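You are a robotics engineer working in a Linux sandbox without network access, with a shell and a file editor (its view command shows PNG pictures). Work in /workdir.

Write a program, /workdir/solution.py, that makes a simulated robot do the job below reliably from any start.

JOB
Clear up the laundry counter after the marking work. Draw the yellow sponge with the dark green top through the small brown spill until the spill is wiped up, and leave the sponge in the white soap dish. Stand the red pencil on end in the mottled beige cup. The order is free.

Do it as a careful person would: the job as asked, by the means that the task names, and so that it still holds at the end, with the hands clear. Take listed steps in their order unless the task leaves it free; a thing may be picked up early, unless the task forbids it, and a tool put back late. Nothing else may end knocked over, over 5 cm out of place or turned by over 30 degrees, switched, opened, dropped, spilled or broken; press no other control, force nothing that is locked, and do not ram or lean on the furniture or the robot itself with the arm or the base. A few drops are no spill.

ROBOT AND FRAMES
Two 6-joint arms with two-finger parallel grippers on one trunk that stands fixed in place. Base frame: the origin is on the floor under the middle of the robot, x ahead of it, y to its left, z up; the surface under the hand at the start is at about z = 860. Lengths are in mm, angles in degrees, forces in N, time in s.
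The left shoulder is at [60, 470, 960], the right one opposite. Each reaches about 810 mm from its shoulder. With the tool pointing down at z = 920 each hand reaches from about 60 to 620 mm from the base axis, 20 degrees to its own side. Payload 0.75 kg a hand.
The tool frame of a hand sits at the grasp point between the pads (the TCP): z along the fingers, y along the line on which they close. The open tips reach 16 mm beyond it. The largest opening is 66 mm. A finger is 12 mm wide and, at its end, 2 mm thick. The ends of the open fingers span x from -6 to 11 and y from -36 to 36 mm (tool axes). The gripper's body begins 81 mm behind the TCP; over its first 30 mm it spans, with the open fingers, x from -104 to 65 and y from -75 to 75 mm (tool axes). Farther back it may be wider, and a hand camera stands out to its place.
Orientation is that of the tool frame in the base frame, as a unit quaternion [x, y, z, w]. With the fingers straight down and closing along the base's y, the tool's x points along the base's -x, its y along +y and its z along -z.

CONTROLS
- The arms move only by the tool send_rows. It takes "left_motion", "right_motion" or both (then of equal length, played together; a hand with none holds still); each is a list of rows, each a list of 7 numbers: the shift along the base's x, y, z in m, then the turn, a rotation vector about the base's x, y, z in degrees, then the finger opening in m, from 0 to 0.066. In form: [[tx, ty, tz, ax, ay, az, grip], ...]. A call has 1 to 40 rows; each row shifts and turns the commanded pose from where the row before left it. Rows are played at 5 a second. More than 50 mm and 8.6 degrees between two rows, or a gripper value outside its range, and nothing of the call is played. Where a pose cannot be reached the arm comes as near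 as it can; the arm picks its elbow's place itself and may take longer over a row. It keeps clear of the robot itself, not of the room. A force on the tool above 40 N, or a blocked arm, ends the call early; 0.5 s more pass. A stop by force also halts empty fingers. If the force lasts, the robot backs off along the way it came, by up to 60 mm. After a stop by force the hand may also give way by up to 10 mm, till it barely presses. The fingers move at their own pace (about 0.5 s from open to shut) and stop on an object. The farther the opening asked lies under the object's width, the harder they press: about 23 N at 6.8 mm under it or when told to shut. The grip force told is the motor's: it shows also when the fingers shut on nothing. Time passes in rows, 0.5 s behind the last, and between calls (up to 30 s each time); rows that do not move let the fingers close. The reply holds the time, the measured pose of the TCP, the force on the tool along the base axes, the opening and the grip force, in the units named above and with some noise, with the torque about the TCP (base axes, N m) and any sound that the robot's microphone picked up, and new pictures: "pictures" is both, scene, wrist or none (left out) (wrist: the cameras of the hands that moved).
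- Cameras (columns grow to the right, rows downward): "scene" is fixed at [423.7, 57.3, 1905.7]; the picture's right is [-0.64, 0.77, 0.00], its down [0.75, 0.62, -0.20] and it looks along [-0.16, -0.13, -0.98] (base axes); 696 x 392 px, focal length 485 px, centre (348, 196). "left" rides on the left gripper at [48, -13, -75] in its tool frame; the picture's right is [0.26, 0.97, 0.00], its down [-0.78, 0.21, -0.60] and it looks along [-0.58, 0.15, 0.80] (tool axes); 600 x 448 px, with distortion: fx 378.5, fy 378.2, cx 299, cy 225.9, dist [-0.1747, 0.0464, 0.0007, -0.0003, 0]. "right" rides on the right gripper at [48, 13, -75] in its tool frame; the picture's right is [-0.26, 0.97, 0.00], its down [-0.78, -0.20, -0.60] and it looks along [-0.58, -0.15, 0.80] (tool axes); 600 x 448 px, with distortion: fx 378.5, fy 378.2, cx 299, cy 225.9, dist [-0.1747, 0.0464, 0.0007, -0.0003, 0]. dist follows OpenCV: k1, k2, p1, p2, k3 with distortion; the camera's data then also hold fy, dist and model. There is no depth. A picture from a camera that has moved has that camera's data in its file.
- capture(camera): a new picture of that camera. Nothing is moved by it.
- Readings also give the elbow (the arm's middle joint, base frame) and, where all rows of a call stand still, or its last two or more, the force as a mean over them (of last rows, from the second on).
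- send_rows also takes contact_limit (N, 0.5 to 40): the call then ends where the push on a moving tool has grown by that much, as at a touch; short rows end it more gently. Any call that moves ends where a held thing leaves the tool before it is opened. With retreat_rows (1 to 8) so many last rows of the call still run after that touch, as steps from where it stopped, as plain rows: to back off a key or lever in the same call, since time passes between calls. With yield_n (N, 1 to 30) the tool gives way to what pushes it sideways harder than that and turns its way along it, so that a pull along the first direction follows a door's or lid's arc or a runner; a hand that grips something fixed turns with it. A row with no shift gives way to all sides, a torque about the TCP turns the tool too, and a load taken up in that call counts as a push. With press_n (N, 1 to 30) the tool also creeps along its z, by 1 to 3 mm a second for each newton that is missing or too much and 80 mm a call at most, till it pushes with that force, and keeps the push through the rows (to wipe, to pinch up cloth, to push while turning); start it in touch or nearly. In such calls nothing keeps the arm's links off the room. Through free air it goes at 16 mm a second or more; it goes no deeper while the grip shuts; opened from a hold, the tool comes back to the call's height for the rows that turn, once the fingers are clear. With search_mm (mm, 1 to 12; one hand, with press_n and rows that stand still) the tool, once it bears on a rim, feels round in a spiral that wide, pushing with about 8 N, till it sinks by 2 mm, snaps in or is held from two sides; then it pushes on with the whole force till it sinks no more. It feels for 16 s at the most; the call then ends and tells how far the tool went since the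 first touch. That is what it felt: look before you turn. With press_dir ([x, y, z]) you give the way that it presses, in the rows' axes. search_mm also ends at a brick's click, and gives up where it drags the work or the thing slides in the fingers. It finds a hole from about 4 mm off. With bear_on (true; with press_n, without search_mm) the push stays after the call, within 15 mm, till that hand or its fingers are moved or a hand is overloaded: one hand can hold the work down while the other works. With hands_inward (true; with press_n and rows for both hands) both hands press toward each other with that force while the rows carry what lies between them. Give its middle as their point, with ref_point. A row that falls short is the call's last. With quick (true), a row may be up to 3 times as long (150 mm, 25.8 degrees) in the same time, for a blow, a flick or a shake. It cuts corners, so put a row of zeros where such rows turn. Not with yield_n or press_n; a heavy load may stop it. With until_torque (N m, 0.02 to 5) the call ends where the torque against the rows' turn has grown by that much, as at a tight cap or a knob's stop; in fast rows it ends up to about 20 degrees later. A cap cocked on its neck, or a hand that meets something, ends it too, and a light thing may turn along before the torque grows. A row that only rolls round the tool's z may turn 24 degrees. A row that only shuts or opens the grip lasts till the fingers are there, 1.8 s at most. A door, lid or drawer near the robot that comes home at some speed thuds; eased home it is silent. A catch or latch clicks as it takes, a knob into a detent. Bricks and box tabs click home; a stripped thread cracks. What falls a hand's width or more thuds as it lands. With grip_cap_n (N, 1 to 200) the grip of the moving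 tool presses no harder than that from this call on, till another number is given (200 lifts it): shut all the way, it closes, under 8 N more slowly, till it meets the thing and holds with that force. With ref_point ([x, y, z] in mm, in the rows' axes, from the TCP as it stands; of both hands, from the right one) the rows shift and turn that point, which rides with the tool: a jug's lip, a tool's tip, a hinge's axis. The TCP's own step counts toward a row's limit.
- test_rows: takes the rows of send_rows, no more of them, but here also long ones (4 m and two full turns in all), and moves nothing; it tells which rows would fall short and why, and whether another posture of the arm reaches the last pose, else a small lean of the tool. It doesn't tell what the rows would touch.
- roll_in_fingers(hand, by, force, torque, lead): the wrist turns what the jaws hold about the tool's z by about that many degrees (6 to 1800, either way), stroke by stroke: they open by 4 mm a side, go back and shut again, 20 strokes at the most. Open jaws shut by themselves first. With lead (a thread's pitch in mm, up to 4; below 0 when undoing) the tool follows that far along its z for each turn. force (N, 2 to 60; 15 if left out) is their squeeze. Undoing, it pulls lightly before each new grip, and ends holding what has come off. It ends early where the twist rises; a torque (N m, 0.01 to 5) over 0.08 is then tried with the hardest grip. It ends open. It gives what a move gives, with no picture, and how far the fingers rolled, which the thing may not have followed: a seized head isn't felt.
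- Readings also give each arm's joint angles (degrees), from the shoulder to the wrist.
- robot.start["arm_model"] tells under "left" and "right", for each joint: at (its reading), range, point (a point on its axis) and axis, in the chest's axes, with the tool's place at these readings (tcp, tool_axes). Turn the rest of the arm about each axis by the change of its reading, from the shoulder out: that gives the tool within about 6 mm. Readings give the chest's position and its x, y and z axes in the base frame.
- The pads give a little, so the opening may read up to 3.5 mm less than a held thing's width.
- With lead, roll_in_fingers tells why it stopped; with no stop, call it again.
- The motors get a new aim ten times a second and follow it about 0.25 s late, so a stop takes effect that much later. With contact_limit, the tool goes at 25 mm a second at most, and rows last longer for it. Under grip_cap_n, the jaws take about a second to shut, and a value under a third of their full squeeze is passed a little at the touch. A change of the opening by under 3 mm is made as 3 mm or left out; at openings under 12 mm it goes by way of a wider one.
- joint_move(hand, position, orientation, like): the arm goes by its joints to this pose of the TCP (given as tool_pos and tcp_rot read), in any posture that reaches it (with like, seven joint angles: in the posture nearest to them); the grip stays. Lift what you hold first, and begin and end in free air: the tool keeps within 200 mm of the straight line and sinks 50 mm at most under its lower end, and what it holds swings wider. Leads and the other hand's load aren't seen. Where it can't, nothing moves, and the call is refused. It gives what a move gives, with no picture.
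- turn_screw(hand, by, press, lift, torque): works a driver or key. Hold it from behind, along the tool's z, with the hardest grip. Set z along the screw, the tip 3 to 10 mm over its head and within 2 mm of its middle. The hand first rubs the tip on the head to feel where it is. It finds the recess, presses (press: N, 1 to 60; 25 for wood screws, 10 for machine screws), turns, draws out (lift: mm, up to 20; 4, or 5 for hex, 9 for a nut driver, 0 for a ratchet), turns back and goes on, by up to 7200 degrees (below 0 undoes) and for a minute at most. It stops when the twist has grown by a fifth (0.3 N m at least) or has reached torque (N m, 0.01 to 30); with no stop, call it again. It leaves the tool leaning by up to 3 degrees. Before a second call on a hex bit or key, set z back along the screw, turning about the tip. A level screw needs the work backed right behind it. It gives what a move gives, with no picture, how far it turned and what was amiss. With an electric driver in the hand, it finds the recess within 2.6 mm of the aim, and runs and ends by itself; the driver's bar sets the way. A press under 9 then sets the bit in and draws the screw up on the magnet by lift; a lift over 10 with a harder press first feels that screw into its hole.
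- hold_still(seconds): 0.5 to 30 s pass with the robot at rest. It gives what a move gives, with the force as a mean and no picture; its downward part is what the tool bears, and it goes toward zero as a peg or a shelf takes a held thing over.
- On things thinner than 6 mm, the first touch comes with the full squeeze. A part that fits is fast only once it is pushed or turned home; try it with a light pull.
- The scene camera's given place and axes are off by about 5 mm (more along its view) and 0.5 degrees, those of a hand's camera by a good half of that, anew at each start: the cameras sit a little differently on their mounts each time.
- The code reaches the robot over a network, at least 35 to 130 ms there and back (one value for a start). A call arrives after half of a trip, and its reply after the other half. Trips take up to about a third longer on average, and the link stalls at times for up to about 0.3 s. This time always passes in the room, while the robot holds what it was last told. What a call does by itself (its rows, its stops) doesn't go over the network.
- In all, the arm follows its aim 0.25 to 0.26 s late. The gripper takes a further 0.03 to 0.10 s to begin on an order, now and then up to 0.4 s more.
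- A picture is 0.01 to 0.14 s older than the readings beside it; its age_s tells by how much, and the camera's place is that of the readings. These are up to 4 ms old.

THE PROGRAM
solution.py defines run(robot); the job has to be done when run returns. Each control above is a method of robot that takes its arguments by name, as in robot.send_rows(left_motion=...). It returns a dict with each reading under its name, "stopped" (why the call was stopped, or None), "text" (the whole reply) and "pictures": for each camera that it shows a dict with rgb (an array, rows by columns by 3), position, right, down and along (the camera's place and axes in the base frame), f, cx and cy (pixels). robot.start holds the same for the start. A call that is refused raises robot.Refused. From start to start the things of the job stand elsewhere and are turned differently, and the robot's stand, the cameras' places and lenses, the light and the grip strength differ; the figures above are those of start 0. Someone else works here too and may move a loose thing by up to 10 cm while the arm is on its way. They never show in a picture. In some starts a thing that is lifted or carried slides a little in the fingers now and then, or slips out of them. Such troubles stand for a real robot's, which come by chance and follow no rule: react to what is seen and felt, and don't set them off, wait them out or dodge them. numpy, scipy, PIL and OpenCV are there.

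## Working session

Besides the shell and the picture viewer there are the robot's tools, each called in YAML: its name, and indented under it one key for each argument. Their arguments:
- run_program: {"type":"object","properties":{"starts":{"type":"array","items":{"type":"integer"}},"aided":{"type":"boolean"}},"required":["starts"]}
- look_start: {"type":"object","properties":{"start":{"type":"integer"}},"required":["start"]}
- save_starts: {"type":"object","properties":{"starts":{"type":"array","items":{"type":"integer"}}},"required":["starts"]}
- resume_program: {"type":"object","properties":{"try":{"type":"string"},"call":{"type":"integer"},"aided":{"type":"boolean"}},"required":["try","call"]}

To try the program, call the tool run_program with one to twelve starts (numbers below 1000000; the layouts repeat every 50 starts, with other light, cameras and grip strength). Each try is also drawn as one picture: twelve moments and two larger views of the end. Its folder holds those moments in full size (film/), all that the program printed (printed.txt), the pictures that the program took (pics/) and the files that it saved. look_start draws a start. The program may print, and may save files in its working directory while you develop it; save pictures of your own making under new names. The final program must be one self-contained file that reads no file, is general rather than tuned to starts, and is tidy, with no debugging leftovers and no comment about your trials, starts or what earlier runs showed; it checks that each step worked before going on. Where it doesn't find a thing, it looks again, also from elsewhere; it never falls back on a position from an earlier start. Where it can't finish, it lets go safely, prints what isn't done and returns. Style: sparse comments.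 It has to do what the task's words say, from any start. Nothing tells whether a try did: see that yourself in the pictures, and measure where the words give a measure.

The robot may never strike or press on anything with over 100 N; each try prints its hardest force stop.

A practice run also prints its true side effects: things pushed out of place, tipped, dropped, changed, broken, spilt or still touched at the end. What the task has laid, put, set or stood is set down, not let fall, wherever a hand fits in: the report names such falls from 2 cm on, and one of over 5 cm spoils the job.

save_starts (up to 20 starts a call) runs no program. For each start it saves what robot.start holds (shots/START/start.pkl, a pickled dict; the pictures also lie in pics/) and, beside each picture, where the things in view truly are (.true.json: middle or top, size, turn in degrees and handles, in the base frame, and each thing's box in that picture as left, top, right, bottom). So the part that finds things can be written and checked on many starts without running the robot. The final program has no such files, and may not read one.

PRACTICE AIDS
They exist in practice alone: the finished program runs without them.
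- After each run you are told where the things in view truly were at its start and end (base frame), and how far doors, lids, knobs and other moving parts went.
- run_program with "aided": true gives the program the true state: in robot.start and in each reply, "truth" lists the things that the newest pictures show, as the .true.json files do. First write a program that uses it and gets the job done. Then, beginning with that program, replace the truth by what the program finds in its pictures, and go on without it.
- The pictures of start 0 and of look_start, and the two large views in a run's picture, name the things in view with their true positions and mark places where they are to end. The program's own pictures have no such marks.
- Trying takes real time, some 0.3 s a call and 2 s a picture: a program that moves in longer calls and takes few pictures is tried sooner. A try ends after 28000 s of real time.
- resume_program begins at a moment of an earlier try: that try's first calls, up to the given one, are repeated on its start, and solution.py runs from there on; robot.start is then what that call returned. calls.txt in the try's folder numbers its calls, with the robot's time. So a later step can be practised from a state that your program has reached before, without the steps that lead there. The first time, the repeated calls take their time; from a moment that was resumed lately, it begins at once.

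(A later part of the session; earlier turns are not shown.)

```bash
cd /workdir && cat src/e_fit.py src/f_counter.py
```

```text
def box_rim(shape, spacing=3.0):
    """Points round a rounded rectangle, and their outward normals."""
    points, normals = [], []
    inner = np.array(shape[:2]) - shape[2]
    for k, corner in enumerate(([1, 1], [-1, 1], [-1, -1], [1, -1])):
        for angle in np.arange(90 * k + 15, 90 * k + 90, 30):
            normals.append(toward(angle)[:2])
            points.append(inner * corner + shape[2] * normals[-1])
        normal, along = toward(90 * k + 90)[:2], toward(90 * k + 180)[:2]
        for step in np.arange(spacing / 2, 2 * inner[k % 2], spacing):
            normals.append(normal)
            points.append(inner * corner + shape[2] * normal + step * along)
    return np.array(points), np.array(normals)


def outline_of(thing, shape, heights):
    rim = thing.xy + box_rim(shape, 10)[0] @ turn([0, 0, thing.yaw])[:2, :2].T
    return np.vstack([np.c_[rim, np.full(len(rim), z)] for z in heights])


class Sighting(Thing):
    """A box's top as fitted in a hand's picture."""

    def __init__(self, centre, rot, score=1.0):
        super().__init__(centre, heading(rot[:, 0]), score)
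        self.centre, self.rot = centre, rot
        self.tilt = turn_of(rot @ turn([0, 0, -self.yaw]))


class BoxFit:
    """Fits a box, of which the sides that face the camera show edges at the given depths under its top."""

    def __init__(self, view, guess, shape, top, depths):
        self.view, self.middle, self.yaw = view, at(guess.xy, top), guess.yaw
        self.across = toward(heading(self.middle - view.pos) + 90)
        points, normals = box_rim(shape)
        facing = ((guess.local(view.pos) - points) * normals).sum(1) > 0
        parts = [(~facing, 0.0)] + [(facing, depth) for depth in depths]
        self.points = np.vstack([np.c_[points, np.full(len(points), -depth)][part] for part, depth in parts])
        self.normals = np.vstack([np.c_[normals, np.zeros(len(points))][part] for part, _ in parts])
        self.far = np.arange(len(self.points)) < (~facing).sum()

    def pose(self, x):
        tilt = x[3] * self.across + x[4] * np.cross(self.across, UP)
        return self.middle + x[:3], turn(tilt) @ turn([0, 0, self.yaw + x[5]])

    def outline(self, x):
        centre, rot = self.pose(x)
        return [self.view.project(centre + (self.points + out * self.normals) @ rot.T) for out in (0.0, 0.5)]

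    def fit(self, start, tilts, score, reaches, used=True):
        stages = [(score, reach) for reach in reaches]
        return fit_outline(self.outline, start, [30, 30, 15, *tilts, 10], stages, self.view.free, used)

    def result(self, x, share, support):
        self.view.dbg = self.outline(x)[0]
        return Sighting(*self.pose(x), share) if share > 0.7 and support > 20 else None


def rough_place(view, score, guess, shape, top):
    return best_box(view, score, top, shape, (-99, -2), (4, 12), region(guess.xy, 60))


def fit_sponge(view, guess, top=SPONGE_TOP, tilt=4.0):
    score = greenish(view.tone)
    box = BoxFit(view, rough_place(view, score, guess, SPONGE, top), SPONGE, top, [7.0])
    return box.result(*box.fit(np.zeros(6), [tilt, tilt], score, (40, 30, 20, 12, 6, 3, 3)))


def fit_dish(view, guess):
    """The near wall may look white or mirror the wood, so its rim and foot are sought together."""
    pale, blue = grey(view.tone), view.tone[..., 2] - view.tone[..., 1]
    box = BoxFit(view, rough_place(view, pale, guess, DISH, DISH_TOP), DISH, DISH_TOP, [1.0, 14.5])
    rough = box.fit(np.zeros(6), [1, 2], pale, (30, 20, 12, 6), box.far)[0]
    fits = []
    for tilt in np.arange(-7, 7.1, 1.4):
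        x = box.fit(np.r_[rough[:3], tilt, rough[4:]], [0.05, 2], pale, (12, 5), box.far)[0]
        fits.append(box.fit(x, [4, 4], blue, (6, 4, 3)))
    return box.result(*max(fits, key=lambda fit: fit[2]))


def fit_held(view, centre, rot):
    """The sponge's top near where it should be between the fingers, which dent the middle of its sides."""
    inside = copy.copy(view)
    inside.rot, inside.pos = rot.T @ view.rot, (view.pos - centre) @ rot
    score = greenish(view.tone)
    labels, count = ndimage.label(ndimage.binary_opening(score * view.free > 0.5, iterations=3))
    if not count:
        return None
    patch = np.argwhere(labels == 1 + np.argmax(np.bincount(labels.ravel())[1:]))[:, ::-1]
    filled = cv2.fillConvexPoly(np.zeros_like(score), cv2.convexHull(np.int32(patch)), 1.0)
    box = BoxFit(inside, Thing((0, 0)), SPONGE, 0.0, [7.0])
    ends = np.abs(box.points[:, 0]) > 27
    x = box.fit(np.zeros(6), [6, 2], filled, (70, 50, 30, 15), ends)[0]
    x, share, support = box.fit(x, [3, 2], score, (10, 6, 4), ends)
    view.dbg = box.outline(x)[0]
    if share < 0.6 or support < 10:
        return None
    shift, spin = box.pose(x)
    return Sighting(centre + rot @ shift, rot @ spin, share)


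def paint_pixels(view, near):
    """The pixels of the largest red patch among those for which near holds."""
    mask = red(view.tone) * view.free > 0.5
    uv = np.argwhere(mask)[:, ::-1]
    if len(uv):
        mask[uv[:, 1], uv[:, 0]] = near(uv)
    labels, count = ndimage.label(ndimage.binary_closing(mask, iterations=2))
    return np.argwhere(labels == 1 + np.argmax(np.bincount(labels.ravel())[1:]))[:, ::-1] if count else uv[:0]


def long_axis(points, way):
    """Both ends of a strip of points; the second lies toward way."""
    middle, axis = points.mean(0), np.linalg.eigh(np.cov(points.T))[1][:, -1]
    axis *= 1 if axis @ way > 0 else -1
    return middle + np.percentile((points - middle) @ axis, [0.5, 99.5])[:, None] * axis


def fit_pencil(view, guess, yaw):
    """The pencil from close by, where only the end that points toward yaw need be seen."""
    def laid(uv):
        return view.hit(uv, TABLE + PENCIL_RADIUS)[:, :2]

    uv = paint_pixels(view, lambda uv: box_distance(guess.local(laid(uv)), (PAINT_HALF + 25, 22.0, 0.0)) < 0)
    if len(uv) < 600:
        return None
    start, end = long_axis(laid(uv), toward(yaw)[:2])
    return Thing(end - (PAINT_HALF + 2) * toward(heading(end - start))[:2], heading(end - start))


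def cup_edges():
    """Edges of the cup seen from -x and above, about the middle of its rim, and the way to their darker side."""
    round_, sides = np.c_[ring(1.0, 36), np.zeros(36)], np.array([[0, 1.0, 0], [0, -1.0, 0]])
    far, near = round_[round_[:, 0] > -0.1], round_[round_[:, 0] < -0.2]
    parts = [(CUP_RADIUS * far, far), (CUP_INSIDE * round_, -round_),
             ((CUP_RADIUS - 1.5) * near + (TABLE - CUP_TOP) * UP, near)]
    parts += [((CUP_RADIUS - 0.01 * depth) * sides - depth * UP, sides) for depth in range(6, 88, 5)]
    return [np.vstack(column) for column in zip(*parts)]


def fit_cup(view, guess):
    """The cup from the side: it is bluer than the wood and the shadows, and its rim is the brightest part."""
    points, darker = cup_edges()
    middle = at(guess.xy, CUP_TOP)

    def outline(x):
        rot = turn([x[3], x[4], 0]) @ turn([0, 0, heading(middle + x[:3] - view.pos)])
        return [view.project(middle + x[:3] + (points + out * darker) @ rot.T) for out in (0.0, 0.5)]

    blue = view.tone[..., 2] - view.tone[..., 1]
    slope = np.dstack(np.gradient(cv2.GaussianBlur(blue, (0, 0), 1.6))[::-1])
    slope = np.float32(slope * (view.free / (0.02 + np.linalg.norm(slope, axis=2)))[..., None])
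    uv, outside = outline(np.zeros(5))
    normals = (outside - uv) / np.linalg.norm(outside - uv, axis=1, keepdims=True)
    distance, best = np.linalg.norm((middle - view.pos)[:2]), (0, None)
    places = np.array([(distance + farther, 0, CUP_TOP + higher - view.pos[2])
                       for farther in range(-112, 113, 16) for higher in range(-36, 37, 2)])
    for aside in range(-120, 121, 2):
        frame = turn([0, 0, heading(middle - view.pos) + np.degrees(aside / distance)])
        votes = -(sample(slope, view.project(view.pos + (places[:, None] + points) @ frame.T)) * normals).sum(2).mean(1)
        best = max(best, (votes.max(), view.pos + frame @ places[np.argmax(votes)] - middle), key=first)
    if best[0] < 0.32:
        return None
    x, share, _ = fit_outline(outline, np.r_[best[1], 0, 0], [30, 30, 30, 3, 3],
                              [(blue, reach) for reach in (7, 5, 4, 3)], view.free)
    view.dbg = outline(x)[0]
    return Sighting(middle + x[:3], turn([x[3], x[4], 0]), share) if share > 0.45 else None


def seen_from_cup(view, cup):
    """The view with its camera placed as it stands to the middle of the cup's rim."""
    moved = copy.copy(view)
    moved.rot, moved.pos = cup.rot.T @ view.rot, (view.pos - cup.centre) @ cup.rot
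    return moved


def pencil_rays(view):
    """Rays to the upper and the lower end of the red that shows over the cup, in a view seen from the cup; or None."""
    ahead = toward(heading(-view.pos))

    def beside_cup(uv):
        rays = view.rays(uv)
        return view.pos - rays * (view.pos @ ahead) / np.maximum(rays @ ahead, 0.1)[:, None]

    uv = paint_pixels(view, lambda uv: np.linalg.norm(beside_cup(uv) - 50 * UP, axis=1) < 150)
    if len(uv) < 40:
        return None
    rays = long_axis(beside_cup(uv), -UP) - view.pos
    return rays / np.linalg.norm(rays, axis=1, keepdims=True)


def hanging_pencil(views):
    """The pencil's lower end, and the way it points, from two views seen from the cup; or None."""
    rays = [pencil_rays(view) for view in views]
    if any(pair is None for pair in rays):
        return None
    across = [np.eye(3) - np.outer(low, low) for _, low in rays]
    end = np.linalg.solve(sum(across), sum(a @ view.pos for a, view in zip(across, views)))
    way = np.cross(*(np.cross(*pair) for pair in rays))
    way *= -np.sign(way[2]) / np.linalg.norm(way)
    if np.linalg.norm(across[0] @ (end - views[0].pos)) > 6:
        return None
    return end + (PENCIL_HALF - PAINT_HALF) * way, way


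def pencil_in_cup(view, cup):
    """Whether the red goes out of sight behind the near half of the cup's rim."""
    view = seen_from_cup(view, cup)
    rays = pencil_rays(view)
    if rays is None:
        return False
    spot = view.pos - rays[1] * view.pos[2] / rays[1][2]
    return np.linalg.norm(spot) < CUP_RADIUS + 12 and spot @ toward(heading(view.pos)) > -8


FINDERS = {"sponge": find_sponge, "dish": find_dish, "pencil": find_pencil, "cup": find_cup}
SOLIDS = {"sponge": (SPONGE, SPONGE_TOP), "dish": (DISH, DISH_TOP), "cup": ((CUP_RADIUS,) * 3, CUP_TOP),
          "pencil": ((PENCIL_HALF, PENCIL_RADIUS, 0.0), TABLE + 2 * PENCIL_RADIUS)}
CLUTTER_TOP = TABLE + 130


class Counter:
    """What lies where, and how the hands get about between it."""

    def __init__(self, robot):
        self.robot, readings = robot, dict(robot.start)
        self.left, self.right = (Hand(robot, side, readings) for side in ("left", "right"))
        self.things, self.view = {}, None
        self.clutter = self.walls = np.full(GRID.shape[:2], 999.0)
        self.front = CORNER[0]

    def home(self, hand):
        """Out of the scene camera's way; over the counter with a load."""
        x, z = (self.front + 110, 1030) if hand.load else (hand.shoulder[0] + 170, 1130)
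        return np.array([x, hand.shoulder[1], z]), attitude(0)

    def get_ready(self):
        for hand in (self.left, self.right):
            views = [View(self.robot.start["pictures"][hand.side])]
            pos, rot = self.home(hand)
            for stop in ((hand.pos + pos) / 2 + [40, 0, 0], pos):
                hand.go(stop, rot)
                views.append(hand.look())
            hand.calibrate(views)

    def picture(self):
        view = View(self.robot.capture(camera="scene")["pictures"]["scene"])
        self.left.hide(view)
        self.right.hide(view)
        return view

    def survey(self):
        """Note the things of the job and all else that stands on the counter."""
        for hand in (self.right, self.left):
            if np.linalg.norm(hand.pos - self.home(hand)[0]) > 20:
                self.park(hand)
        self.view = self.picture()
        self.things = {name: finder(self.view, region()) for name, finder in FINDERS.items()}
        if not self.left.load and not self.right.load:
            self.map_clutter(self.view)

    def map_clutter(self, view):
        wood, seen = from_above(view, wooden(view.tone), TABLE)
        middle = np.abs(GRID[0, :, 1]) < 330
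        self.front = GRID[np.argmax(wood[:, middle].mean(1) > 0.55), 0, 0]
        flat = from_above(view, np.maximum(brown(view.tone), ramp(view.tone[..., 0], -0.2, -0.4)
                                           * ramp(view.tone[..., 1], -0.1, 0.1)), TABLE)[0]
        other = (wood + flat < 0.5) & (seen > 0) & (GRID[..., 0] > self.front + 20)
        for name, thing in self.things.items():
            if thing:
                shape, top = SOLIDS[name]
                for z in (TABLE, top):
                    spots = view.pos[:2] + (GRID - view.pos[:2]) * (view.pos[2] - z) / (view.pos[2] - TABLE)
                    other &= box_distance(thing.local(spots), shape) > 8
        other = ndimage.binary_opening(other, iterations=6)
        self.clutter = CELL * ndimage.distance_transform_edt(~other)
        back = GRID[..., 0] > self.front + 250
        unseen = ndimage.binary_opening(seen == 0, iterations=3) & back
        walls = ndimage.binary_propagation(unseen | other & back & (np.abs(GRID[..., 1]) > 470),
                                           mask=(unseen | other) & back)
        self.walls = CELL * ndimage.distance_transform_edt(~walls)

    def search(self, finder):
        """Look once more from above, and then along the counter with the free hands."""
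        found = finder(self.picture(), region())
        for hand in (self.right, self.left):
            if found is None and not hand.load:
                for y in (350, 210, 70):
                    pos = np.array([self.front - 10, np.copysign(y, hand.shoulder[1]), 1060])
                    self.travel(hand, *hand.above(pos, attitude(0, 4), 0))
                    found = finder(hand.look(), region())
                    if found is not None:
                        break
                self.park(hand)
        return found

    def find(self, name):
        self.things[name] = self.things[name] or self.search(FINDERS[name])
        if not self.things[name]:
            raise Trouble(f"the {name} is nowhere to be seen")
        return self.things[name]

    def shift_all(self, shift):
        """Take up the scene camera's error, which is much the same all over the counter."""
        if np.linalg.norm(shift) < 25:
            for thing in filter(None, self.things.values()):
                thing.xy = thing.xy + shift

    def gap(self, points, skip=()):
        """The least distance of points from the things on the counter."""
        cells = np.clip(np.int32((points[:, :2] - CORNER) / CELL), 0, np.array(GRID.shape[:2]) - 1)
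        gaps = [self.walls[tuple(cells.T)], np.maximum(self.clutter[tuple(cells.T)], points[:, 2] - CLUTTER_TOP)]
        for name, thing in self.things.items():
            if thing and name not in skip:
                shape, top = SOLIDS[name]
                gaps.append(np.maximum(box_distance(thing.local(points), shape), points[:, 2] - top))
        return float(np.min(gaps))

    def travel(self, hand, pos, rot, skip=()):
        """Take a hand to a pose by the lowest way that is clear."""
        def room(pose):
            points = hull(*pose, hand.grip, hand.load)
            return min(self.gap(points, skip), points[:, 2].min() - TABLE)

        goal = hand.posture(pos, rot)
        if goal is None:
            raise Trouble("a place is out of reach")
        enough, ways = min(25, room((hand.pos, hand.rot)) - 3, room((pos, rot)) - 3), []
        for rise in (0, 30, 60, 100, 150):
            z = min(hand.pos[2], pos[2]) + rise
            stops = [hand.lean_to_reach(at(p, z), r, at(p, z)) for p, r in ((hand.pos, hand.rot), (pos, rot)) if p[2] < z]
            way = hand.sweep([hand.posture(*stop[1]) for stop in stops if stop] + [goal])
            ways.append((min(map(room, way)), way))
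            if ways[-1][0] >= enough:
                break
        if hand.play(max(ways, key=first)[1]):
            raise Trouble("the arm was stopped on its way")

    def park(self, hand):
        hand.grip = hand.grip if hand.load else OPEN
        self.travel(hand, *self.home(hand))

    def withdraw(self, hand):
        """Take an empty hand up from whatever it is near."""
        if hand.pos[2] < CUP_TOP + 50:
            hand.go(*hand.above(hand.pos, hand.rot, 45), step=10)
        hand.set_grip(OPEN)

    def vantage(self, hand, points, pos, rot, margin):
        """Look from the nearest place behind or above a pose from which the hand's camera shows all points."""
        yaw, best = yaw_pitch(rot)[0], (np.inf, None)
        for rise in (0, 25, 50, 90):
            for back in range(5, 260, 15):
                found = hand.lean_to_reach(pos + rise * UP - back * toward(yaw), rot, points.mean(0))
                if found and hand.sees(points, *found[1], margin):
                    gap = min(self.gap(hull(*found[1], OPEN)), found[1][0][2] - pos[2] + 15)
                    best = min(best, (np.hypot(rise, back) + 3 * found[0] + 6 * max(0, 15 - gap), found[1]),
                               key=first)
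                    break
        if best[1] is None:
            raise Trouble("there is no place to look from")
        self.travel(hand, *best[1])
        return hand.look()

    def poke(self, hand, spot, way, distance, skip):
        """Push with the nearly shut fingertips against an upright face at spot."""
        opening, best = 14.0, (np.inf, None)
        for swing in range(-90, 91, 30):
            for pitch in (30, 10):
                rot = attitude(hand.outward(spot) + swing, pitch)
                found = hand.lean_to_reach(spot + distance * way - TIP * rot[:, 2], rot, spot + distance * way, 32)
                if found:
                    rot = found[1][1]
                    points = fingers(opening) @ rot.T
                    points = points[points[:, 2] < points[:, 2].min() + 26]
                    tips = points[:8]
                    flare = (points @ way).max() - (tips @ way).max()
                    lead = tips.mean(0) + way * ((points @ way).max() - tips.mean(0) @ way)
                    pos = spot - at(lead, tips[:, 2].min())
                    gap = min(self.gap(hull(pos + k * way, rot, opening), skip) for k in (-8, distance))
                    cost = 2 * flare + np.ptp(tips[:, 2]) + 0.2 * found[0] + 2 * max(0, 15 - gap) + 0.03 * abs(swing)
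                    best = min(best, (cost, (pos, rot)), key=first)
        if best[1] is None:
            raise Trouble("a place is out of reach")
        pos, rot = best[1]
        hand.grip = opening
        self.travel(hand, *hand.above(pos - 10 * way, rot, 35))
        hand.settle(*hand.above(pos - 10 * way, rot, 0), tolerance=2.5, tries=3)
        hand.go(*hand.above(pos + distance * way, rot, 0), step=4)
        hand.play(hand.line([hand.above(pos - 6 * way, rot, rise) for rise in (3, 40)], 12))
        hand.set_grip(OPEN)
```

```bash
cd /workdir && cat src/g_sponge.py src/w_run.py
```

```text
DISH_FLOOR, DISH_INSIDE = TABLE + 4, np.array([51.0, 36.0])
SPONGE_HEIGHT = SPONGE_TOP - TABLE
SPONGE_BODY = block((-48, 48), (-33, 33), (-SPONGE_HEIGHT, 0))
SPONGE_CORNERS = np.array([[48.0, 33, 0], [-48, 33, 0], [-48, -33, 0], [48, -33, 0]])
PUSH = 12.0
FIRM, LIGHT = (16.0, 44.0), (13.0, 52.0)  # how far the fingertips go under the sponge's top, and their opening
PITCHES = (40, 32, 24, 12)


def grip_on(pitch, depth):
    """The middle of the sponge's top and its axes, in the tool's frame."""
    rot = attitude(0, pitch)
    return FINGERTIP + rot.T @ [0, 0, depth], rot.T


def pitch_costs(depth, plan):
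    return {pitch: min(plan(grip_on(pitch, depth))[0], 300) + 0.1 * abs(pitch - 30) for pitch in PITCHES}


class Sponge:
    """Takes, carries and sets down the sponge with the right hand."""

    def __init__(self, counter):
        self.counter, self.hand = counter, counter.right
        self.held = self.taken_from = None

    def sight(self, name, pose):
        """Find the sponge or the dish from near the pose in which the hand will work on it."""
        shape, top = SOLIDS[name]
        fit = fit_sponge if name == "sponge" else fit_dish
        for close in (False, True):
            guess = self.counter.find(name)
            rot = pose(guess)[1]
            stance = (at(guess.xy, TABLE + 68), rot, 22) if close else (at(guess.xy, TABLE + 115), attitude(yaw_pitch(rot)[0], 12), 50)
            view = self.counter.vantage(self.hand, outline_of(guess, shape, (top, top - 12)), *stance)
            sighting = fit(view, guess)
            if not sighting or abs(sighting.centre[2] - top) > 28 or np.linalg.norm(sighting.tilt) > 14:
                raise Trouble(f"the {name} is not where it was")
            self.counter.things[name] = self.hand.adopt(sighting, top)
        return self.counter.things[name]

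    def entry(self, sponge, yaw, pitch, side, depth):
        """The fingers open no wider than the sponge: one goes down first and pushes it, then the other follows."""
        stages = [(9, -14, 18), (9, 9, 18), (4, 9, 18), (0, 9, 18), (-4, 9, 18)]
        stages += [(-4 - (PUSH - 4) * k, 9 + 3 * k, 18 * (1 - k)) for k in np.linspace(0, 1, 9)[1:]]
        stages += [(-PUSH, deeper, 0) for deeper in np.arange(depth, 12, -4)[::-1]]
        poses = []
        for out, deep, roll in stages:
            rot = turn(-side * roll * toward(yaw)) @ attitude(yaw, pitch)
            place = at(sponge.xy, SPONGE_TOP - deep) + side * (OPEN / 2 + out) * toward(yaw + 90)
            poses.append((place - rot @ (FINGERTIP + [0, side * OPEN / 2, 0]), rot))
        return poses

    def entry_cost(self, sponge, poses):
        poses = [poses[k] for k in (0, 1, 4, -1)]
        if not all(self.hand.reaches(*pose) for pose in poses):
            return np.inf
        pos, rot = poses[-1]
        yaw, pushed = yaw_pitch(rot)[0], pos + rot @ FINGERTIP
        body = at(pushed, SPONGE_TOP) + SPONGE_BODY @ turn([0, 0, yaw]).T
        gap = min(self.counter.gap(np.vstack([hull(*pose, OPEN), body]), ("sponge",)) for pose in poses)
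        return (2 * max(0, 20 - gap) + 0.5 * max(0, self.counter.front + 50 - pushed[0])
                + 0.1 * abs(wrap(yaw - self.hand.outward(sponge.xy))) + 0.03 * abs(wrap(yaw - yaw_pitch(self.hand.rot)[0])))

    def best_entry(self, sponge, depth, costs):
        options = [(costs[pitch], self.entry(sponge, yaw, pitch, side, depth))
                   for pitch in PITCHES for yaw in (sponge.yaw, sponge.yaw + 180) for side in (1, -1)]
        cost, poses = min(((cost + self.entry_cost(sponge, poses), poses) for cost, poses in options), key=first)
        if not np.isfinite(cost):
            raise Trouble("the sponge is out of reach")
        return poses

    def take(self, depth, squeeze, costs):
        """Pick the sponge up; costs tells for each pitch of the fingers how badly it suits the work to come."""
        hand = self.hand
        sponge = self.sight("sponge", lambda guess: self.best_entry(guess, depth, costs)[-1])
        poses = self.best_entry(sponge, depth, costs)
        self.counter.travel(hand, *poses[0], ("sponge",))
        hand.settle(*poses[0], tolerance=2)
        hand.go(*poses[1], step=10)
        hand.settle(*poses[1], tolerance=2)
        hand.play(poses[2:])
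        hand.settle(*poses[-1], tries=2)
        hand.set_grip(squeeze, 3)
        top, (yaw, pitch) = at(poses[-1][0] + poses[-1][1] @ FINGERTIP, SPONGE_TOP), yaw_pitch(hand.rot)
        self.hold((top - hand.pos) @ hand.rot * [1, 0, 1], attitude(0, pitch).T)
        self.taken_from = Thing(top, yaw), hand.tilt, hand.lift
        self.counter.things["sponge"] = None
        hand.go(*hand.above(hand.pos, hand.rot, 28))
        self.measure()
        return sponge

    def hold(self, centre, rot):
        self.held = centre, rot
        self.hand.load = [centre + SPONGE_BODY @ rot.T]

    def measure(self):
        """Check that the sponge is still held, and note how it sits."""
        hand = self.hand
        seen = fit_held(hand.look(), hand.pos + hand.rot @ self.held[0], hand.rot @ self.held[1])
        if not hand.holds:
            raise Trouble("the sponge left the fingers")
        if seen:
            self.hold((seen.centre - hand.pos) @ hand.rot, hand.rot.T @ seen.rot)

    def sole_at(self, held, xy, z, yaw, most):
        """The lean, and the pose that puts the held sponge's lowest edge at height z; or None."""
        rot = turn([0, 0, yaw]) @ held[1].T
        found = self.hand.lean_to_reach(at(xy, z + SPONGE_HEIGHT) - rot @ held[0], rot, at(xy, z), most)
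        if not found:
            return None
        lean, (pos, rot) = found
        lowest = (pos + (held[0] + SPONGE_BODY @ held[1].T) @ rot.T)[:, 2].min()
        return lean, (pos + (z - lowest) * UP, rot)

    def let_go(self):
        """Open and rise; the sponge fills the whole opening, so see that it stays behind."""
        hand, (centre, spin) = self.hand, self.held
        pos, rot = hand.pos, hand.rot
        self.counter.things["sponge"] = Thing(pos + rot @ centre, yaw_pitch(rot)[0])
        self.held, hand.load = None, []
        for _ in range(4):
            hand.set_grip(OPEN, 3)
            hand.play(hand.line([hand.above(pos, rot, rise) for rise in (20, 45)], 5))
            view = hand.look()
            seen = fit_held(view, pos + rot @ centre, rot @ spin) or fit_held(view, hand.pos + hand.rot @ centre, hand.rot @ spin)
            if not seen or (hand.pos + hand.rot @ FINGERTIP - seen.centre) @ seen.rot[:, 2] > 9:
                return
            hand.go(pos, rot, step=8)
            hand.set_grip(LIGHT[1], 3)
        raise Trouble("the sponge clings to the fingers")

    def put_back(self):
        hand = self.hand
        place, hand.tilt, hand.lift = self.taken_from
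        found = self.sole_at(self.held, place.xy, TABLE, place.yaw, 16)
        if not found:
            raise Trouble("the sponge cannot be set down")
        self.counter.travel(hand, *hand.above(*found[1], 28))
        hand.go(*found[1], step=8)
        hand.settle(*found[1], tolerance=2.5, tries=2)
        self.let_go()

    def recover(self):
        if self.held and self.hand.holds:
            self.put_back()
        else:
            self.held, self.hand.load = None, []
            self.hand.set_grip(OPEN)
            self.counter.withdraw(self.hand)


class SpongeChore:
    def __init__(self, sponge):
        self.sponge, self.counter, self.hand = sponge, sponge.counter, sponge.hand

    def recover(self, last):
        self.sponge.recover()


class Wiping(SpongeChore):
    task = "wiping up the spill"
    spill, press = None, 9.0

    def done(self):
        view = self.counter.view
        if self.spill is None:
            self.spill = find_spill(view, region())
            if self.spill is None:
                self.spill = self.counter.search(find_spill)
            if self.spill is None:
                raise Trouble("the spill is nowhere to be seen")
            return False
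        return is_clean(view, self.spill)

    def strokes(self, spill, held, aside=0.0):
        """The cost, and the poses at both ends of a stroke across the spill with the sponge flat on the counter."""
        best, hand = (np.inf, None), self.hand
        body = [held[0] + SPONGE_BODY @ held[1].T]
        for swing in (0, 15, -15, 30, -30, 45, -45):
            yaw = hand.outward(spill.mean(0)) + swing
            local = Thing(spill.mean(0), yaw).local(spill)
            low, high = local.min(0), local.max(0)
            middle = at(spill.mean(0), TABLE) + toward(yaw) * ((low[0] + high[0]) / 2 + aside)
            cost, ends = 0.1 * abs(swing), []
            for side, edge in ((-1, low[1]), (1, high[1])):
                choices = []
                for beyond in (36, 25, 12, 0, -12):
                    found = self.sponge.sole_at(held, middle + toward(yaw + 90) * (edge + side * beyond), TABLE, yaw, 16)
                    if found:
                        gap = self.counter.gap(hull(*found[1], FIRM[1], body), ("sponge",))
                        choices.append((0.3 * (36 - beyond) + 2 * max(0, 14 - gap) + 2 * found[0], found[1]))
                price, pose = min(choices, key=first, default=(np.inf, None))
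                cost, ends = cost + price, ends + [pose]
            best = min(best, (cost, ends), key=first)
        return best

    def run(self):
        sponge, hand, spill = self.sponge, self.hand, self.spill
        listed = self.counter.find("sponge")
        seen = sponge.take(*FIRM, pitch_costs(FIRM[0], lambda held: self.strokes(spill, held)))
        if np.linalg.norm(seen.xy - listed.xy) < 25:
            spill = spill + seen.xy - listed.xy
        for aside in (-7, 7):
            ends = self.strokes(spill, sponge.held, aside)[1]
            if not ends:
                raise Trouble("the spill is out of reach")
            start, end = ends
            self.counter.travel(hand, *hand.above(*start, 25))
            hand.settle(*hand.above(*start, 10), tolerance=2.5, tries=3)
            low = [(pos - self.press * UP, rot) for pos, rot in (start, end, start)]
            if hand.play(hand.line(low + [hand.above(*start, 28)], 12)):
                hand.go(*hand.above(hand.pos, hand.rot, 30))
                self.press -= 4
            sponge.measure()
        self.press = min(self.press + 3, 15)
        sponge.put_back()


class Stowing(SpongeChore):
    task = "leaving the sponge in the soap dish"
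    seated = False

    def done(self):
        self.seated = self.seated and not self.counter.things["dish"] and bool(self.counter.things["sponge"])
        return self.seated

    def pose(self, dish, held):
        """The cost and the pose for setting the held sponge into the dish."""
        best = (np.inf, None)
        for yaw in (dish.yaw, dish.yaw + 180):
            found = self.sponge.sole_at(held, dish.xy, DISH_FLOOR + 2, yaw, 32)
            if found:
                lean, (pos, rot) = found
                pos = pos - 0.1 * lean * toward(self.hand.outward(dish.xy))
                gap = self.counter.gap(hull(pos, rot, OPEN), ("sponge", "dish"))
                cost = lean + 2 * max(0, 20 - gap) + 0.03 * abs(wrap(yaw - self.hand.outward(dish.xy)))
                best = min(best, (cost, (pos, rot)), key=first)
        return best

    def reachable(self, dish, held):
        pose = self.pose(dish, held)[1]
        if not pose:
            raise Trouble("the dish is out of reach")
        return pose

    def run(self):
        sponge, hand = self.sponge, self.hand
        costs = pitch_costs(LIGHT[0], lambda held: self.pose(self.counter.find("dish"), held))
        dish = sponge.sight("dish", lambda guess: self.reachable(guess, grip_on(min(costs, key=costs.get), LIGHT[0])))
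        at_dish = hand.tilt, hand.lift
        sponge.take(*LIGHT, pitch_costs(LIGHT[0], lambda held: self.pose(dish, held)))
        hand.tilt, hand.lift = at_dish
        self.counter.travel(hand, *hand.above(*self.reachable(dish, sponge.held), 30))
        sponge.measure()
        pose = self.reachable(dish, sponge.held)
        hand.settle(*hand.above(*pose, 15), tolerance=1.2)
        hand.go(*pose, step=5)
        hand.settle(*pose, tries=2)
        sponge.let_go()
        self.seat(dish, pose)
        self.seated = True

    def seat(self, dish, pose):
        """See that the sponge lies flat on the dish's floor, and push it off the rim where it does not."""
        points = outline_of(dish, DISH, (DISH_TOP + SPONGE_HEIGHT, DISH_TOP))
        for _ in range(5):
            seen = fit_sponge(self.counter.vantage(self.hand, points, at(dish.xy, TABLE + 80), pose[1], 25), dish, SPONGE_TOP + 8, 10.0)
            if not seen or np.linalg.norm(seen.xy - dish.xy) > 35:
                break
            self.counter.things["sponge"] = seen
            tops = seen.centre + SPONGE_CORNERS @ seen.rot.T
            if tops[:, 2].max() < DISH_FLOOR + SPONGE_HEIGHT + 6.5:
                return
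            self.nudge(dish, tops - SPONGE_HEIGHT * seen.rot[:, 2])
        raise Trouble("the sponge does not lie in the dish")

    def nudge(self, dish, corners):
        sides = []
        for k in range(4):
            out = toward(dish.yaw + 90 * k)
            pair = corners[np.argsort(corners @ out)[2:]]
            over = (pair - at(dish.xy, 0)) @ out - DISH_INSIDE[k % 2]
            sides.append(((pair[:, 2] + 0.6 * np.clip(over, -4, 12)).mean(), k, out, pair, over))
        _, _, out, pair, over = max(sides)
        spot = pair.mean(0) + np.clip((over[0] - over[1]) / 12, -0.3, 0.3) * (pair[0] - pair[1])
        self.counter.poke(self.hand, at(spot, DISH_TOP + 9), -out, max(over.max(), 0) + 8, ("sponge", "dish"))


def attempt(step, *arguments):
    """The step's result, or None where it ran into trouble."""
    try:
        return step(*arguments) or False
    except Trouble as trouble:
        print(f"Trouble: {trouble}.")


def see_to(chore, tries=5):
    """Work at a chore till a fresh look at the counter shows it done."""
    for left in range(tries, -1, -1):
        if attempt(chore.counter.survey) is None:
            continue
        done = attempt(chore.done)
        if done or not left:
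            return bool(done)
        if done is not None and attempt(chore.run) is None:
            attempt(chore.recover, left == 1)
    return False


def run(robot):
    counter = Counter(robot)
    attempt(counter.get_ready)
    sponge = Sponge(counter)
    for chore in (Wiping(sponge), Stowing(sponge), Standing(counter)):
        if not see_to(chore):
            print(f"Not done: {chore.task}.")
```

```bash
cd /workdir && cat src/h_pencil.py exp/dbg.py exp/e13.py lib.py m.py k2.py build.sh tr.py
```

```text
PINCH, GRIP_AT = 30.0, 40.0  # the opening round the pencil, and how far from its middle it is held
HANG = PENCIL_HALF + GRIP_AT
HOVER, BOTTOM = 32.0, CUP_FLOOR + 2 - CUP_TOP  # heights of its lower end over the cup's rim
PAD = np.array([3.0, 0.0, TIP - PENCIL_RADIUS])


class Standing:
    """The left hand takes the pencil near one end and swings it upright; the right one watches it go in."""
    task = "standing the pencil in the cup"

    def __init__(self, counter):
        self.counter, self.hand, self.watcher = counter, counter.left, counter.right
        self.held = self.taken_from = None
        self.stood = False

    def grasp(self, pencil):
        """The best pose with the fingertips on the counter and the pencil's long end under the camera."""
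        hand, options = self.hand, []
        for yaw in (pencil.yaw, pencil.yaw + 180):
            spot = at(pencil.xy, TABLE + PENCIL_RADIUS) + GRIP_AT * toward(yaw)
            for pitch in (0, -15):
                for roll in (0, 12, -12):
                    rot = turn(roll * toward(yaw)) @ attitude(yaw, pitch)
                    found = hand.lean_to_reach(spot + 10 * UP - rot @ PAD, rot, spot, 32)
                    if found:
                        rot = found[1][1]
                        pos = spot - rot @ PAD
                        pos[2] += TABLE - (pos + fingers(2 * PENCIL_RADIUS) @ rot.T)[:, 2].min()
                        gap = self.counter.gap(hull(pos, rot, PINCH), ("pencil",))
                        cost = (2 * max(0, 20 - gap) + 60 * abs(rot[2, 1]) + 0.3 * abs(yaw_pitch(rot)[1] + 5)
                                + max(0, self.counter.front + 20 - spot[0]) + 0.04 * abs(wrap(yaw - hand.outward(spot)))
                                + 0.04 * abs(wrap(yaw - yaw_pitch(hand.rot)[0])))
                        options.append((cost, (pos, rot)))
        if not options:
            raise Trouble("the pencil is out of reach")
        return min(options, key=first)[1]

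    def sight(self):
        hand, guess = self.hand, self.counter.find("pencil")
        pos, rot = self.grasp(guess)
        points = outline_of(guess, (PENCIL_HALF, 15.0, 0.0), (TABLE,))
        view = self.counter.vantage(hand, points, at(guess.xy, TABLE + 110), attitude(yaw_pitch(rot)[0], 0), 30)
        pencil = find_pencil(view, region(guess.xy, 60))
        if not pencil:
            raise Trouble("the pencil is not where it was")
        self.counter.shift_all(pencil.xy - guess.xy)
        self.counter.things["pencil"] = pencil
        pos, rot = self.grasp(pencil)
        self.counter.travel(hand, *hand.above(pos, rot, 38), ("pencil",))
        pencil = fit_pencil(hand.look(), pencil, yaw_pitch(rot)[0])
        if not pencil:
            raise Trouble("the pencil is not where it was")
        self.counter.things["pencil"] = pencil
        return pencil

    def touch_down(self, pos, rot):
        """Aim a little under the counter; the soft joints make a light touch of that."""
        hand = self.hand
        hand.settle(*hand.above(pos, rot, 20), tolerance=2.5, tries=3)
        for beyond in (8, 14, 20, 26):
            hand.go(pos - beyond * UP, rot, step=6)
            if hand.pos[2] > pos[2] - beyond + 4:
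                return
        raise Trouble("the fingers did not reach the counter")

    def take(self):
        hand = self.hand
        self.taken_from = self.grasp(self.sight())
        hand.grip = PINCH
        self.touch_down(*self.taken_from)
        hand.set_grip(0, 3)
        if not (hand.holds and 6 < hand.width < 12):
            raise Trouble("the fingers missed the pencil")
        self.hold(-toward(yaw_pitch(hand.rot)[0]))
        self.counter.things["pencil"] = None
        hand.go(*hand.above(hand.pos, hand.rot, 25), step=10)

    def hold(self, way):
        """Note the way in which the long end points from the fingers."""
        self.held = way @ self.hand.rot
        self.hand.load = [PAD + np.linspace(HANG - 2 * PENCIL_HALF, HANG, 14)[:, None] * self.held]

    def let_go(self):
        self.held, self.hand.load = None, []
        self.hand.set_grip(PINCH, 4)

    def put_back(self):
        hand, (pos, rot) = self.hand, self.taken_from
        way = rot @ self.held
        rot = turn(np.degrees(np.arcsin(-way[2])) * toward(heading(way) - 90)) @ rot
        self.counter.travel(hand, *hand.above(pos, rot, 30))
        hand.go(pos - 3 * UP, rot, step=6)
        self.let_go()

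    def upright(self, rim, yaw, slant, heights):
        """Poses with the pencil's end at heights over the rim, on a slanting line through the middle of the cup."""
        rot = attitude(yaw, 90 - slant - np.degrees(np.arctan2(self.held[2], self.held[0])))
        way = rot @ self.held
        return [(rim - 40 * UP + way * ((z + 40) / way[2] - HANG) - rot @ PAD, rot) for z in heights]

    def approach(self, rim):
        """The heading and slant with which the pencil goes into the cup."""
        hand, options = self.hand, []
        for swing, slant in itertools.product(range(-80, 81, 10), (0, 6, 12, 18)):
            yaw = hand.outward(rim) + swing
            poses = self.upright(rim, yaw, slant, (HOVER + 15, 0, BOTTOM))
            postures = [hand.posture(*pose) for pose in poses]
            if min(map(hand.kin.margin, postures)) > 8:
                points = hull(*poses[-1], PINCH)
                gap = min(self.counter.gap(points, ("cup",)), points[:, 2].min() - TABLE)
                bend, twist = min(joints[4] for joints in postures), max(abs(joints[3]) for joints in postures)
                cost = (0.5 * slant + max(0, yaw_pitch(poses[0][1])[1] - 86) + 2 * max(0, 35 - gap) + max(0, 35 - bend)
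                        + 0.1 * (abs(swing) + twist) + 0.3 * max(0, 90 - wrap(self.watcher.outward(rim) - yaw)))
                options.append((cost, yaw, slant))
        if not options:
            raise Trouble("the cup is out of reach")
        return min(options)[1:]

    def posts(self, cup):
        """Two poses from which the watching hand sees the cup and the pencil over it."""
        watcher, busy = self.watcher, hull(self.hand.pos, self.hand.rot, PINCH)
        busy, aim, options = np.vstack([busy, busy - 100 * UP]), at(cup.xy, CUP_TOP + 25), []
        for swing in range(-40, 41, 10):
            yaw = watcher.outward(cup.xy) + swing
            for distance, pitch in itertools.product(range(300, 560, 20), (22, 30, 38)):
                rot = attitude(yaw, pitch)
                pos = aim - distance * rot @ watcher.eye_rot[:, 2] - rot @ watcher.eye_pos
                if watcher.reaches(pos, rot):
                    points = hull(pos, rot, OPEN)
                    apart = np.linalg.norm(points[::3, None] - busy[::3], axis=2).min()
                    if apart > 70 and self.counter.gap(points) > 30:
                        hidden = max(0, 65 - abs(wrap(yaw - yaw_pitch(self.hand.rot)[0])))
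                        options.append((distance + 2 * pitch + 10 * hidden + 0.3 * abs(swing), swing, (pos, rot)))
                        break
        pairs = [(a[0] + b[0], [a[2], b[2]]) for a in options for b in options if b[1] - a[1] >= 30]
        if not pairs:
            raise Trouble("there is no place to look from")
        return min(pairs, key=first)[1]

    def watch(self, post):
        """The watching hand's view from a post, and the cup in it."""
        self.counter.travel(self.watcher, *post)
        view, guess = self.watcher.look(), self.counter.things["cup"]
        cup = fit_cup(view, guess)
        if not cup or np.linalg.norm(cup.xy - guess.xy) > 45:
            raise Trouble("the cup is not where it was")
        return view, cup

    def line_up(self):
        """Bring the pencil over the cup; the way in, and the cup as the watching hand sees it."""
        hand, counter, cup = self.hand, self.counter, self.counter.find("cup")
        rim = at(cup.xy, CUP_TOP)
        yaw, slant = self.approach(rim)
        counter.travel(hand, *self.upright(rim, yaw, slant, [HOVER])[0])
        posts = self.posts(cup)
        for _ in range(4):
            sights = [self.watch(post) for post in posts]
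            seen = hanging_pencil([seen_from_cup(*sight) for sight in sights])
            if not hand.holds:
                raise Trouble("the pencil left the fingers")
            if seen:
                end, way = seen
                self.hold(way)
                rim = hand.pos + hand.rot @ PAD + HANG * way - end
                over, *way_in = self.upright(rim, yaw, slant, (HOVER, 12, BOTTOM))
                near = np.linalg.norm((over[0] - hand.pos)[:2]) < 24 and np.linalg.norm(turn_of(over[1] @ hand.rot.T)) < 9
                hand.play(hand.line([(hand.pos + max(0, 15 - end[2]) * UP, hand.rot), over], 12))
                if near:
                    return way_in, sights[-1][1]
        raise Trouble("the pencil could not be lined up with the cup")

    def run(self):
        hand = self.hand
        if not hand.load:
            self.take()
        (mouth, bottom), cup = self.line_up()
        hand.settle(*mouth, tolerance=2.5, tries=3)
        if hand.go(*bottom, step=7) or not pencil_in_cup(self.watcher.look(), cup):
            hand.go(*hand.above(*mouth, 25), step=12)
            raise Trouble("the pencil did not go into the cup")
        hand.settle(*bottom, tolerance=2.5, tries=2)
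        self.let_go()
        hand.go(*hand.above(hand.pos - 55 * toward(yaw_pitch(hand.rot)[0]), hand.rot, 25), step=10)
        self.stood = pencil_in_cup(self.watcher.look(), cup)

    def done(self):
        pencil, cup = self.counter.things["pencil"], self.counter.find("cup")
        if self.hand.load or pencil and (not self.taken_from or np.linalg.norm(pencil.xy - cup.xy) > 80):
            self.stood = False
        elif not self.stood:
            self.stood = pencil_in_cup(*self.watch(self.posts(cup)[1]))
            self.counter.park(self.watcher)
        return self.stood

    def recover(self, last):
        if self.hand.load and self.hand.holds:
            if not last:
                return
            self.put_back()
        self.let_go()
        self.counter.withdraw(self.hand)


import pickle, traceback
np.set_printoptions(precision=1,suppress=True,linewidth=200)
LOG=[]; OUT=[]
def note(*a): OUT.append(' '.join(map(str,a)))
def keep(tag,v,**extra):
    v.__dict__.update(extra); LOG.append((tag,v))
def truth(rd,name): return [t for t in rd.get('truth',[]) if t['name']==name]
class Spy:
    def __init__(s,r): s.r=r; s.start=r.start; s.Refused=r.Refused; s.calls=[]
    def __getattr__(s,n):
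        f=getattr(s.r,n)
        def g(**k):
            o=f(**k); s.calls.append((n,k,{a:b for a,b in o.items() if a!='pictures'}))
            odd=[(a,o[a]) for a in o if 'reach' in a or 'clear' in a or 'short' in a]
            if odd or o.get('stopped'): (note if 'left the tool' in str(o.get('stopped')) else print)('   !!',len(s.calls),str(odd)[:150],str(o.get('stopped'))[:110])
            return o
        return g
    def save(s):
        pickle.dump(({a:b for a,b in s.start.items() if a!='pictures'},s.calls),open('calls.pkl','wb'))
        pickle.dump([(t,{k:x for k,x in v.__dict__.items() if k!='tone'}) for t,v in LOG],open('log.pkl','wb'))
        open('notes.txt','w').write('\n'.join(OUT)+'\n')
def caller(): return '/'.join(f.name for f in traceback.extract_stack()[-5:-2])
_look=Hand.look
def _l(self):
    v=_look(self); keep(caller(),v,truth=self.readings.get('truth'),tool=(self.pos,self.rot),eye=(self.eye_pos,self.eye_rot),side=self.side)
    note(len(LOG)-1,'call',len(self.robot.calls),LOG[-1][0],self.side,self.pos,np.round(yaw_pitch(self.rot)),self.width,self.read('gripper_force')); return v
Hand.look=_l
_picture=Counter.picture
def _p(self):
    v=_picture(self); keep('scene',v); note(len(LOG)-1,'call',len(self.robot.calls),'scene'); return v
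Counter.picture=_p
def _wrap(name):
    f=globals()[name]
    def g(*a,**k):
        r=f(*a,**k)
        if name=='fit_held' and r: note('     held shift',(r.centre-a[1])@a[2],turn_of(a[2].T@r.rot),round(r.score,2))
        else: note('    ',name,r and {k:np.round(x,2) for k,x in r.__dict__.items() if k not in('rot','xy' if hasattr(r,'centre') else '')})
        return r
    globals()[name]=g
for _n in [n for n in list(globals()) if n.startswith('fit_') and n!='fit_outline']: _wrap(_n)


def run(robot):
    robot=Spy(robot)
    try:
        C=Counter(robot); C.get_ready(); C.survey(); S=Sponge(C); W=Wiping(S); W.done()
        for press in (-2,1,4,9):
            W.press=press; W.run(); C.survey(); print(press,W.done())
    finally: robot.save()
import glob,pickle,json,sys
exec(''.join(open(f).read() for f in sorted(glob.glob('/workdir/src/[a-w]_*.py'))))
from montage import montage
np.set_printoptions(precision=1,suppress=True,linewidth=200)
def loadpic(path):
    d=json.load(open(path.replace('.png','.json'))); d['rgb']=cv2.imread(path)[...,::-1].copy(); return d
def views(run):
    out=[]
    for tag,d in pickle.load(open(sorted(glob.glob(f'/workdir/runs/{run}*/log.pkl'))[0],'rb')):
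        v=View.__new__(View); v.__dict__.update(d); v.tone=tones(v.rgb); v.tag=tag; out.append(v)
    return out
from lib import *
ims=[];L=[]
for a in sys.argv[3:]:
    run,_,sel=a.partition(':'); log=pickle.load(open(sorted(glob.glob(f'runs/{run}*/log.pkl'))[0],'rb'))
    for k in (eval(sel) if sel else range(len(log))):
        tag,d=log[k]; im=d['rgb'][...,::-1].copy()
        for u in d.get('dbg',[]): cv2.circle(im,tuple(np.int32(np.clip(u,-999,2000)*16)),24,(255,0,255),-1,16,4)
        ims.append(im); L.append(f'{run[-7:]} {k} {tag}')
montage(ims,'tmp/m.png',int(sys.argv[1]),float(sys.argv[2]),L)
from lib import *
st,calls=pickle.load(open(f'runs/{sys.argv[1]}/calls.pkl','rb')); side=sys.argv[4] if len(sys.argv)>4 else 'right'
sh=np.array([60,-470 if side=='right' else 470,960])
for i,(n,k,r) in list(enumerate(calls,1))[int(sys.argv[2]):int(sys.argv[3])]:
    if side+'_tool_pos' not in r: continue
    R=Rotation.from_quat(r[side+'_tcp_rot']).as_matrix(); p=np.array(r[side+'_tool_pos'])
    print(i,len(k.get(side+'_motion',[])),p.round(),'w%.0f'%np.linalg.norm(p-200*R[:,2]-sh),np.array(r[side+'_joint angles'])[[0,1,3,4,5,6]].round(),'tip%.0f'%(p+R@[8,0,16])[2],np.array(r[side+'_ft_force']).round(),(r['stopped'] or '')[8:20])
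#!/bin/bash
cd /workdir; cat src/[a-w]_*.py "$@" > solution.py; python3 -m py_compile solution.py && wc -l solution.py
import json,pickle,numpy as np,os
def load(s):
    d=pickle.load(open(f'/workdir/shots/{s}/start.pkl','rb'))
    T={}
    for c in ('scene','left','right'):
        for t in json.load(open(f'/workdir/shots/{s}/pics/000_{c}.true.json'))['things']:
            T.setdefault(t['name'],t)
    return d,T
STARTS=sorted(int(s) for s in os.listdir('/workdir/shots'))
if __name__=='__main__':
  for s in STARTS:
    d,T=load(s)
    o=f"{s:2d} "
    sp=T.get('sponge')
    if sp:
        c=np.array(sp['corners']); e=c[1]-c[0]; e2=c[2]-c[1]
        o+=f"sp {sp['centre']} {np.linalg.norm(e):.0f}x{np.linalg.norm(e2):.0f} y{np.degrees(np.arctan2(e[1],e[0]))%180:.0f} t{sp['top_z']} | "
    for n in ('soap dish','eye pencil','brush cup'):
        t=T.get(n)
        o+= f"{n[:4]} {[int(x) for x in t['centre']]} {[int(x) for x in t['size']]} y{t['yaw']:.0f} | " if t else 'none | '
    u=T.get('ultrasonic cleaner')
    if u: o+=f"us {u['centre']} {u['yaw']}"
    print(o)
  for s in STARTS:
    d,T=load(s); p=d['pictures']['scene']
    print(s,d['left_tool_pos'],d['right_tool_pos'],d['chest position'],p['position'],p['along'],p['f'],p['rgb'].shape, d['pictures']['left']['f'], d['arm_model']['left']['point'][1], set(T)-{'sponge','soap dish','eye pencil','brush cup','ultrasonic cleaner','ultrasonic cleaner lid','ultrasonic cleaner start button'})
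```

```bash
cd /workdir && ls runs | tail -8 && for r in runs/021*; do echo $r; cat $r/printed.txt; grep -n scene $r/notes.txt; done
```

```text
019_start20
019_start3
020_start17
020_start2
020_start20
020_start5
021_start24
021_start9
runs/021_start24
   !! 26 [] stopped in row 3 (right hand): the force on the tool passed its limit at 40 N (the readings are from after the
   !! 27 [] stopped in row 2 (right hand): the force on the tool passed its limit at 40 N (the readings are from after the
   !! 30 [] stopped in row 1 (right hand): the force on the tool passed its limit at 40 N (the readings are from after the
   !! 32 [] stopped in row 1 (right hand): the force on the tool passed its limit at 40 N (the readings are from after the
   !! 33 [] stopped in row 5 (right hand): the force on the tool passed its limit at 40 N (the readings are from after the
   !! 34 [] stopped in row 2 (right hand): the force on the tool passed its limit at 40 N (the readings are from after the
-2 False
   !! 63 [] stopped in row 4 (right hand): the force on the tool passed its limit at 40 N (the readings are from after the
   !! 66 [] stopped in row 2 (right hand): the force on the tool passed its limit at 40 N (the readings are from after the
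Traceback (most recent call last):
  File "solution.py", line 1605, in run
    W.press=press; W.run(); C.survey(); print(press,W.done())
                   ~~~~~^^
  File "solution.py", line 1244, in run
    self.counter.travel(hand, *hand.above(*start, 25))
    ~~~~~~~~~~~~~~~~~~~^^^^^^^^^^^^^^^^^^^^^^^^^^^^^^^
  File "solution.py", line 979, in travel
    raise Trouble("the arm was stopped on its way")
<run_path>.Trouble: the arm was stopped on its way
5:4 call 9 scene
19:11 call 43 scene
runs/021_start9
   !! 27 [] stopped in row 26 (right hand): the force on the tool passed its limit at 40 N (the readings are from after th
   !! 28 [] stopped in row 2 (right hand): the force on the tool passed its limit at 40 N (the readings are from after the
   !! 32 [] stopped in row 8 (right hand): the force on the tool passed its limit at 40 N (the readings are from after the
   !! 33 [] stopped in row 2 (right hand): the force on the tool passed its limit at 40 N (the readings are from after the
-2 True
   !! 57 [] stopped in row 6 (right hand): the force on the tool passed its limit at 40 N (the readings are from after the
   !! 58 [] stopped in row 2 (right hand): the force on the tool passed its limit at 40 N (the readings are from after the
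   !! 62 [] stopped in row 24 (right hand): the force on the tool passed its limit at 40 N (the readings are from after th
   !! 63 [] stopped in row 2 (right hand): the force on the tool passed its limit at 40 N (the readings are from after the
1 True
   !! 88 [] stopped in row 27 (right hand): the force on the tool passed its limit at 40 N (the readings are from after th
   !! 89 [] stopped in row 3 (right hand): the force on the tool passed its limit at 40 N (the readings are from after the
   !! 92 [] stopped in row 1 (right hand): the force on the tool passed its limit at 40 N (the readings are from after the
   !! 95 [] stopped in row 5 (right hand): the force on the tool passed its limit at 40 N (the readings are from after the
   !! 96 [] stopped in row 2 (right hand): the force on the tool passed its limit at 40 N (the readings are from after the
4 True
   !! 120 [] stopped in row 1 (right hand): the force on the tool passed its limit at 40 N (the readings are from after the
   !! 121 [] stopped in row 1 (right hand): the force on the tool passed its limit at 40 N (the readings are from after the
   !! 124 [] stopped in row 2 (right hand): the force on the tool passed its limit at 40 N (the readings are from after the
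Traceback (most recent call last):
  File "solution.py", line 1605, in run
    W.press=press; W.run(); C.survey(); print(press,W.done())
                   ~~~~~^^
  File "solution.py", line 1244, in run
    self.counter.travel(hand, *hand.above(*start, 25))
    ~~~~~~~~~~~~~~~~~~~^^^^^^^^^^^^^^^^^^^^^^^^^^^^^^^
  File "solution.py", line 979, in travel
    raise Trouble("the arm was stopped on its way")
<run_path>.Trouble: the arm was stopped on its way
5:4 call 9 scene
18:11 call 41 scene
31:18 call 72 scene
44:25 call 106 scene
```

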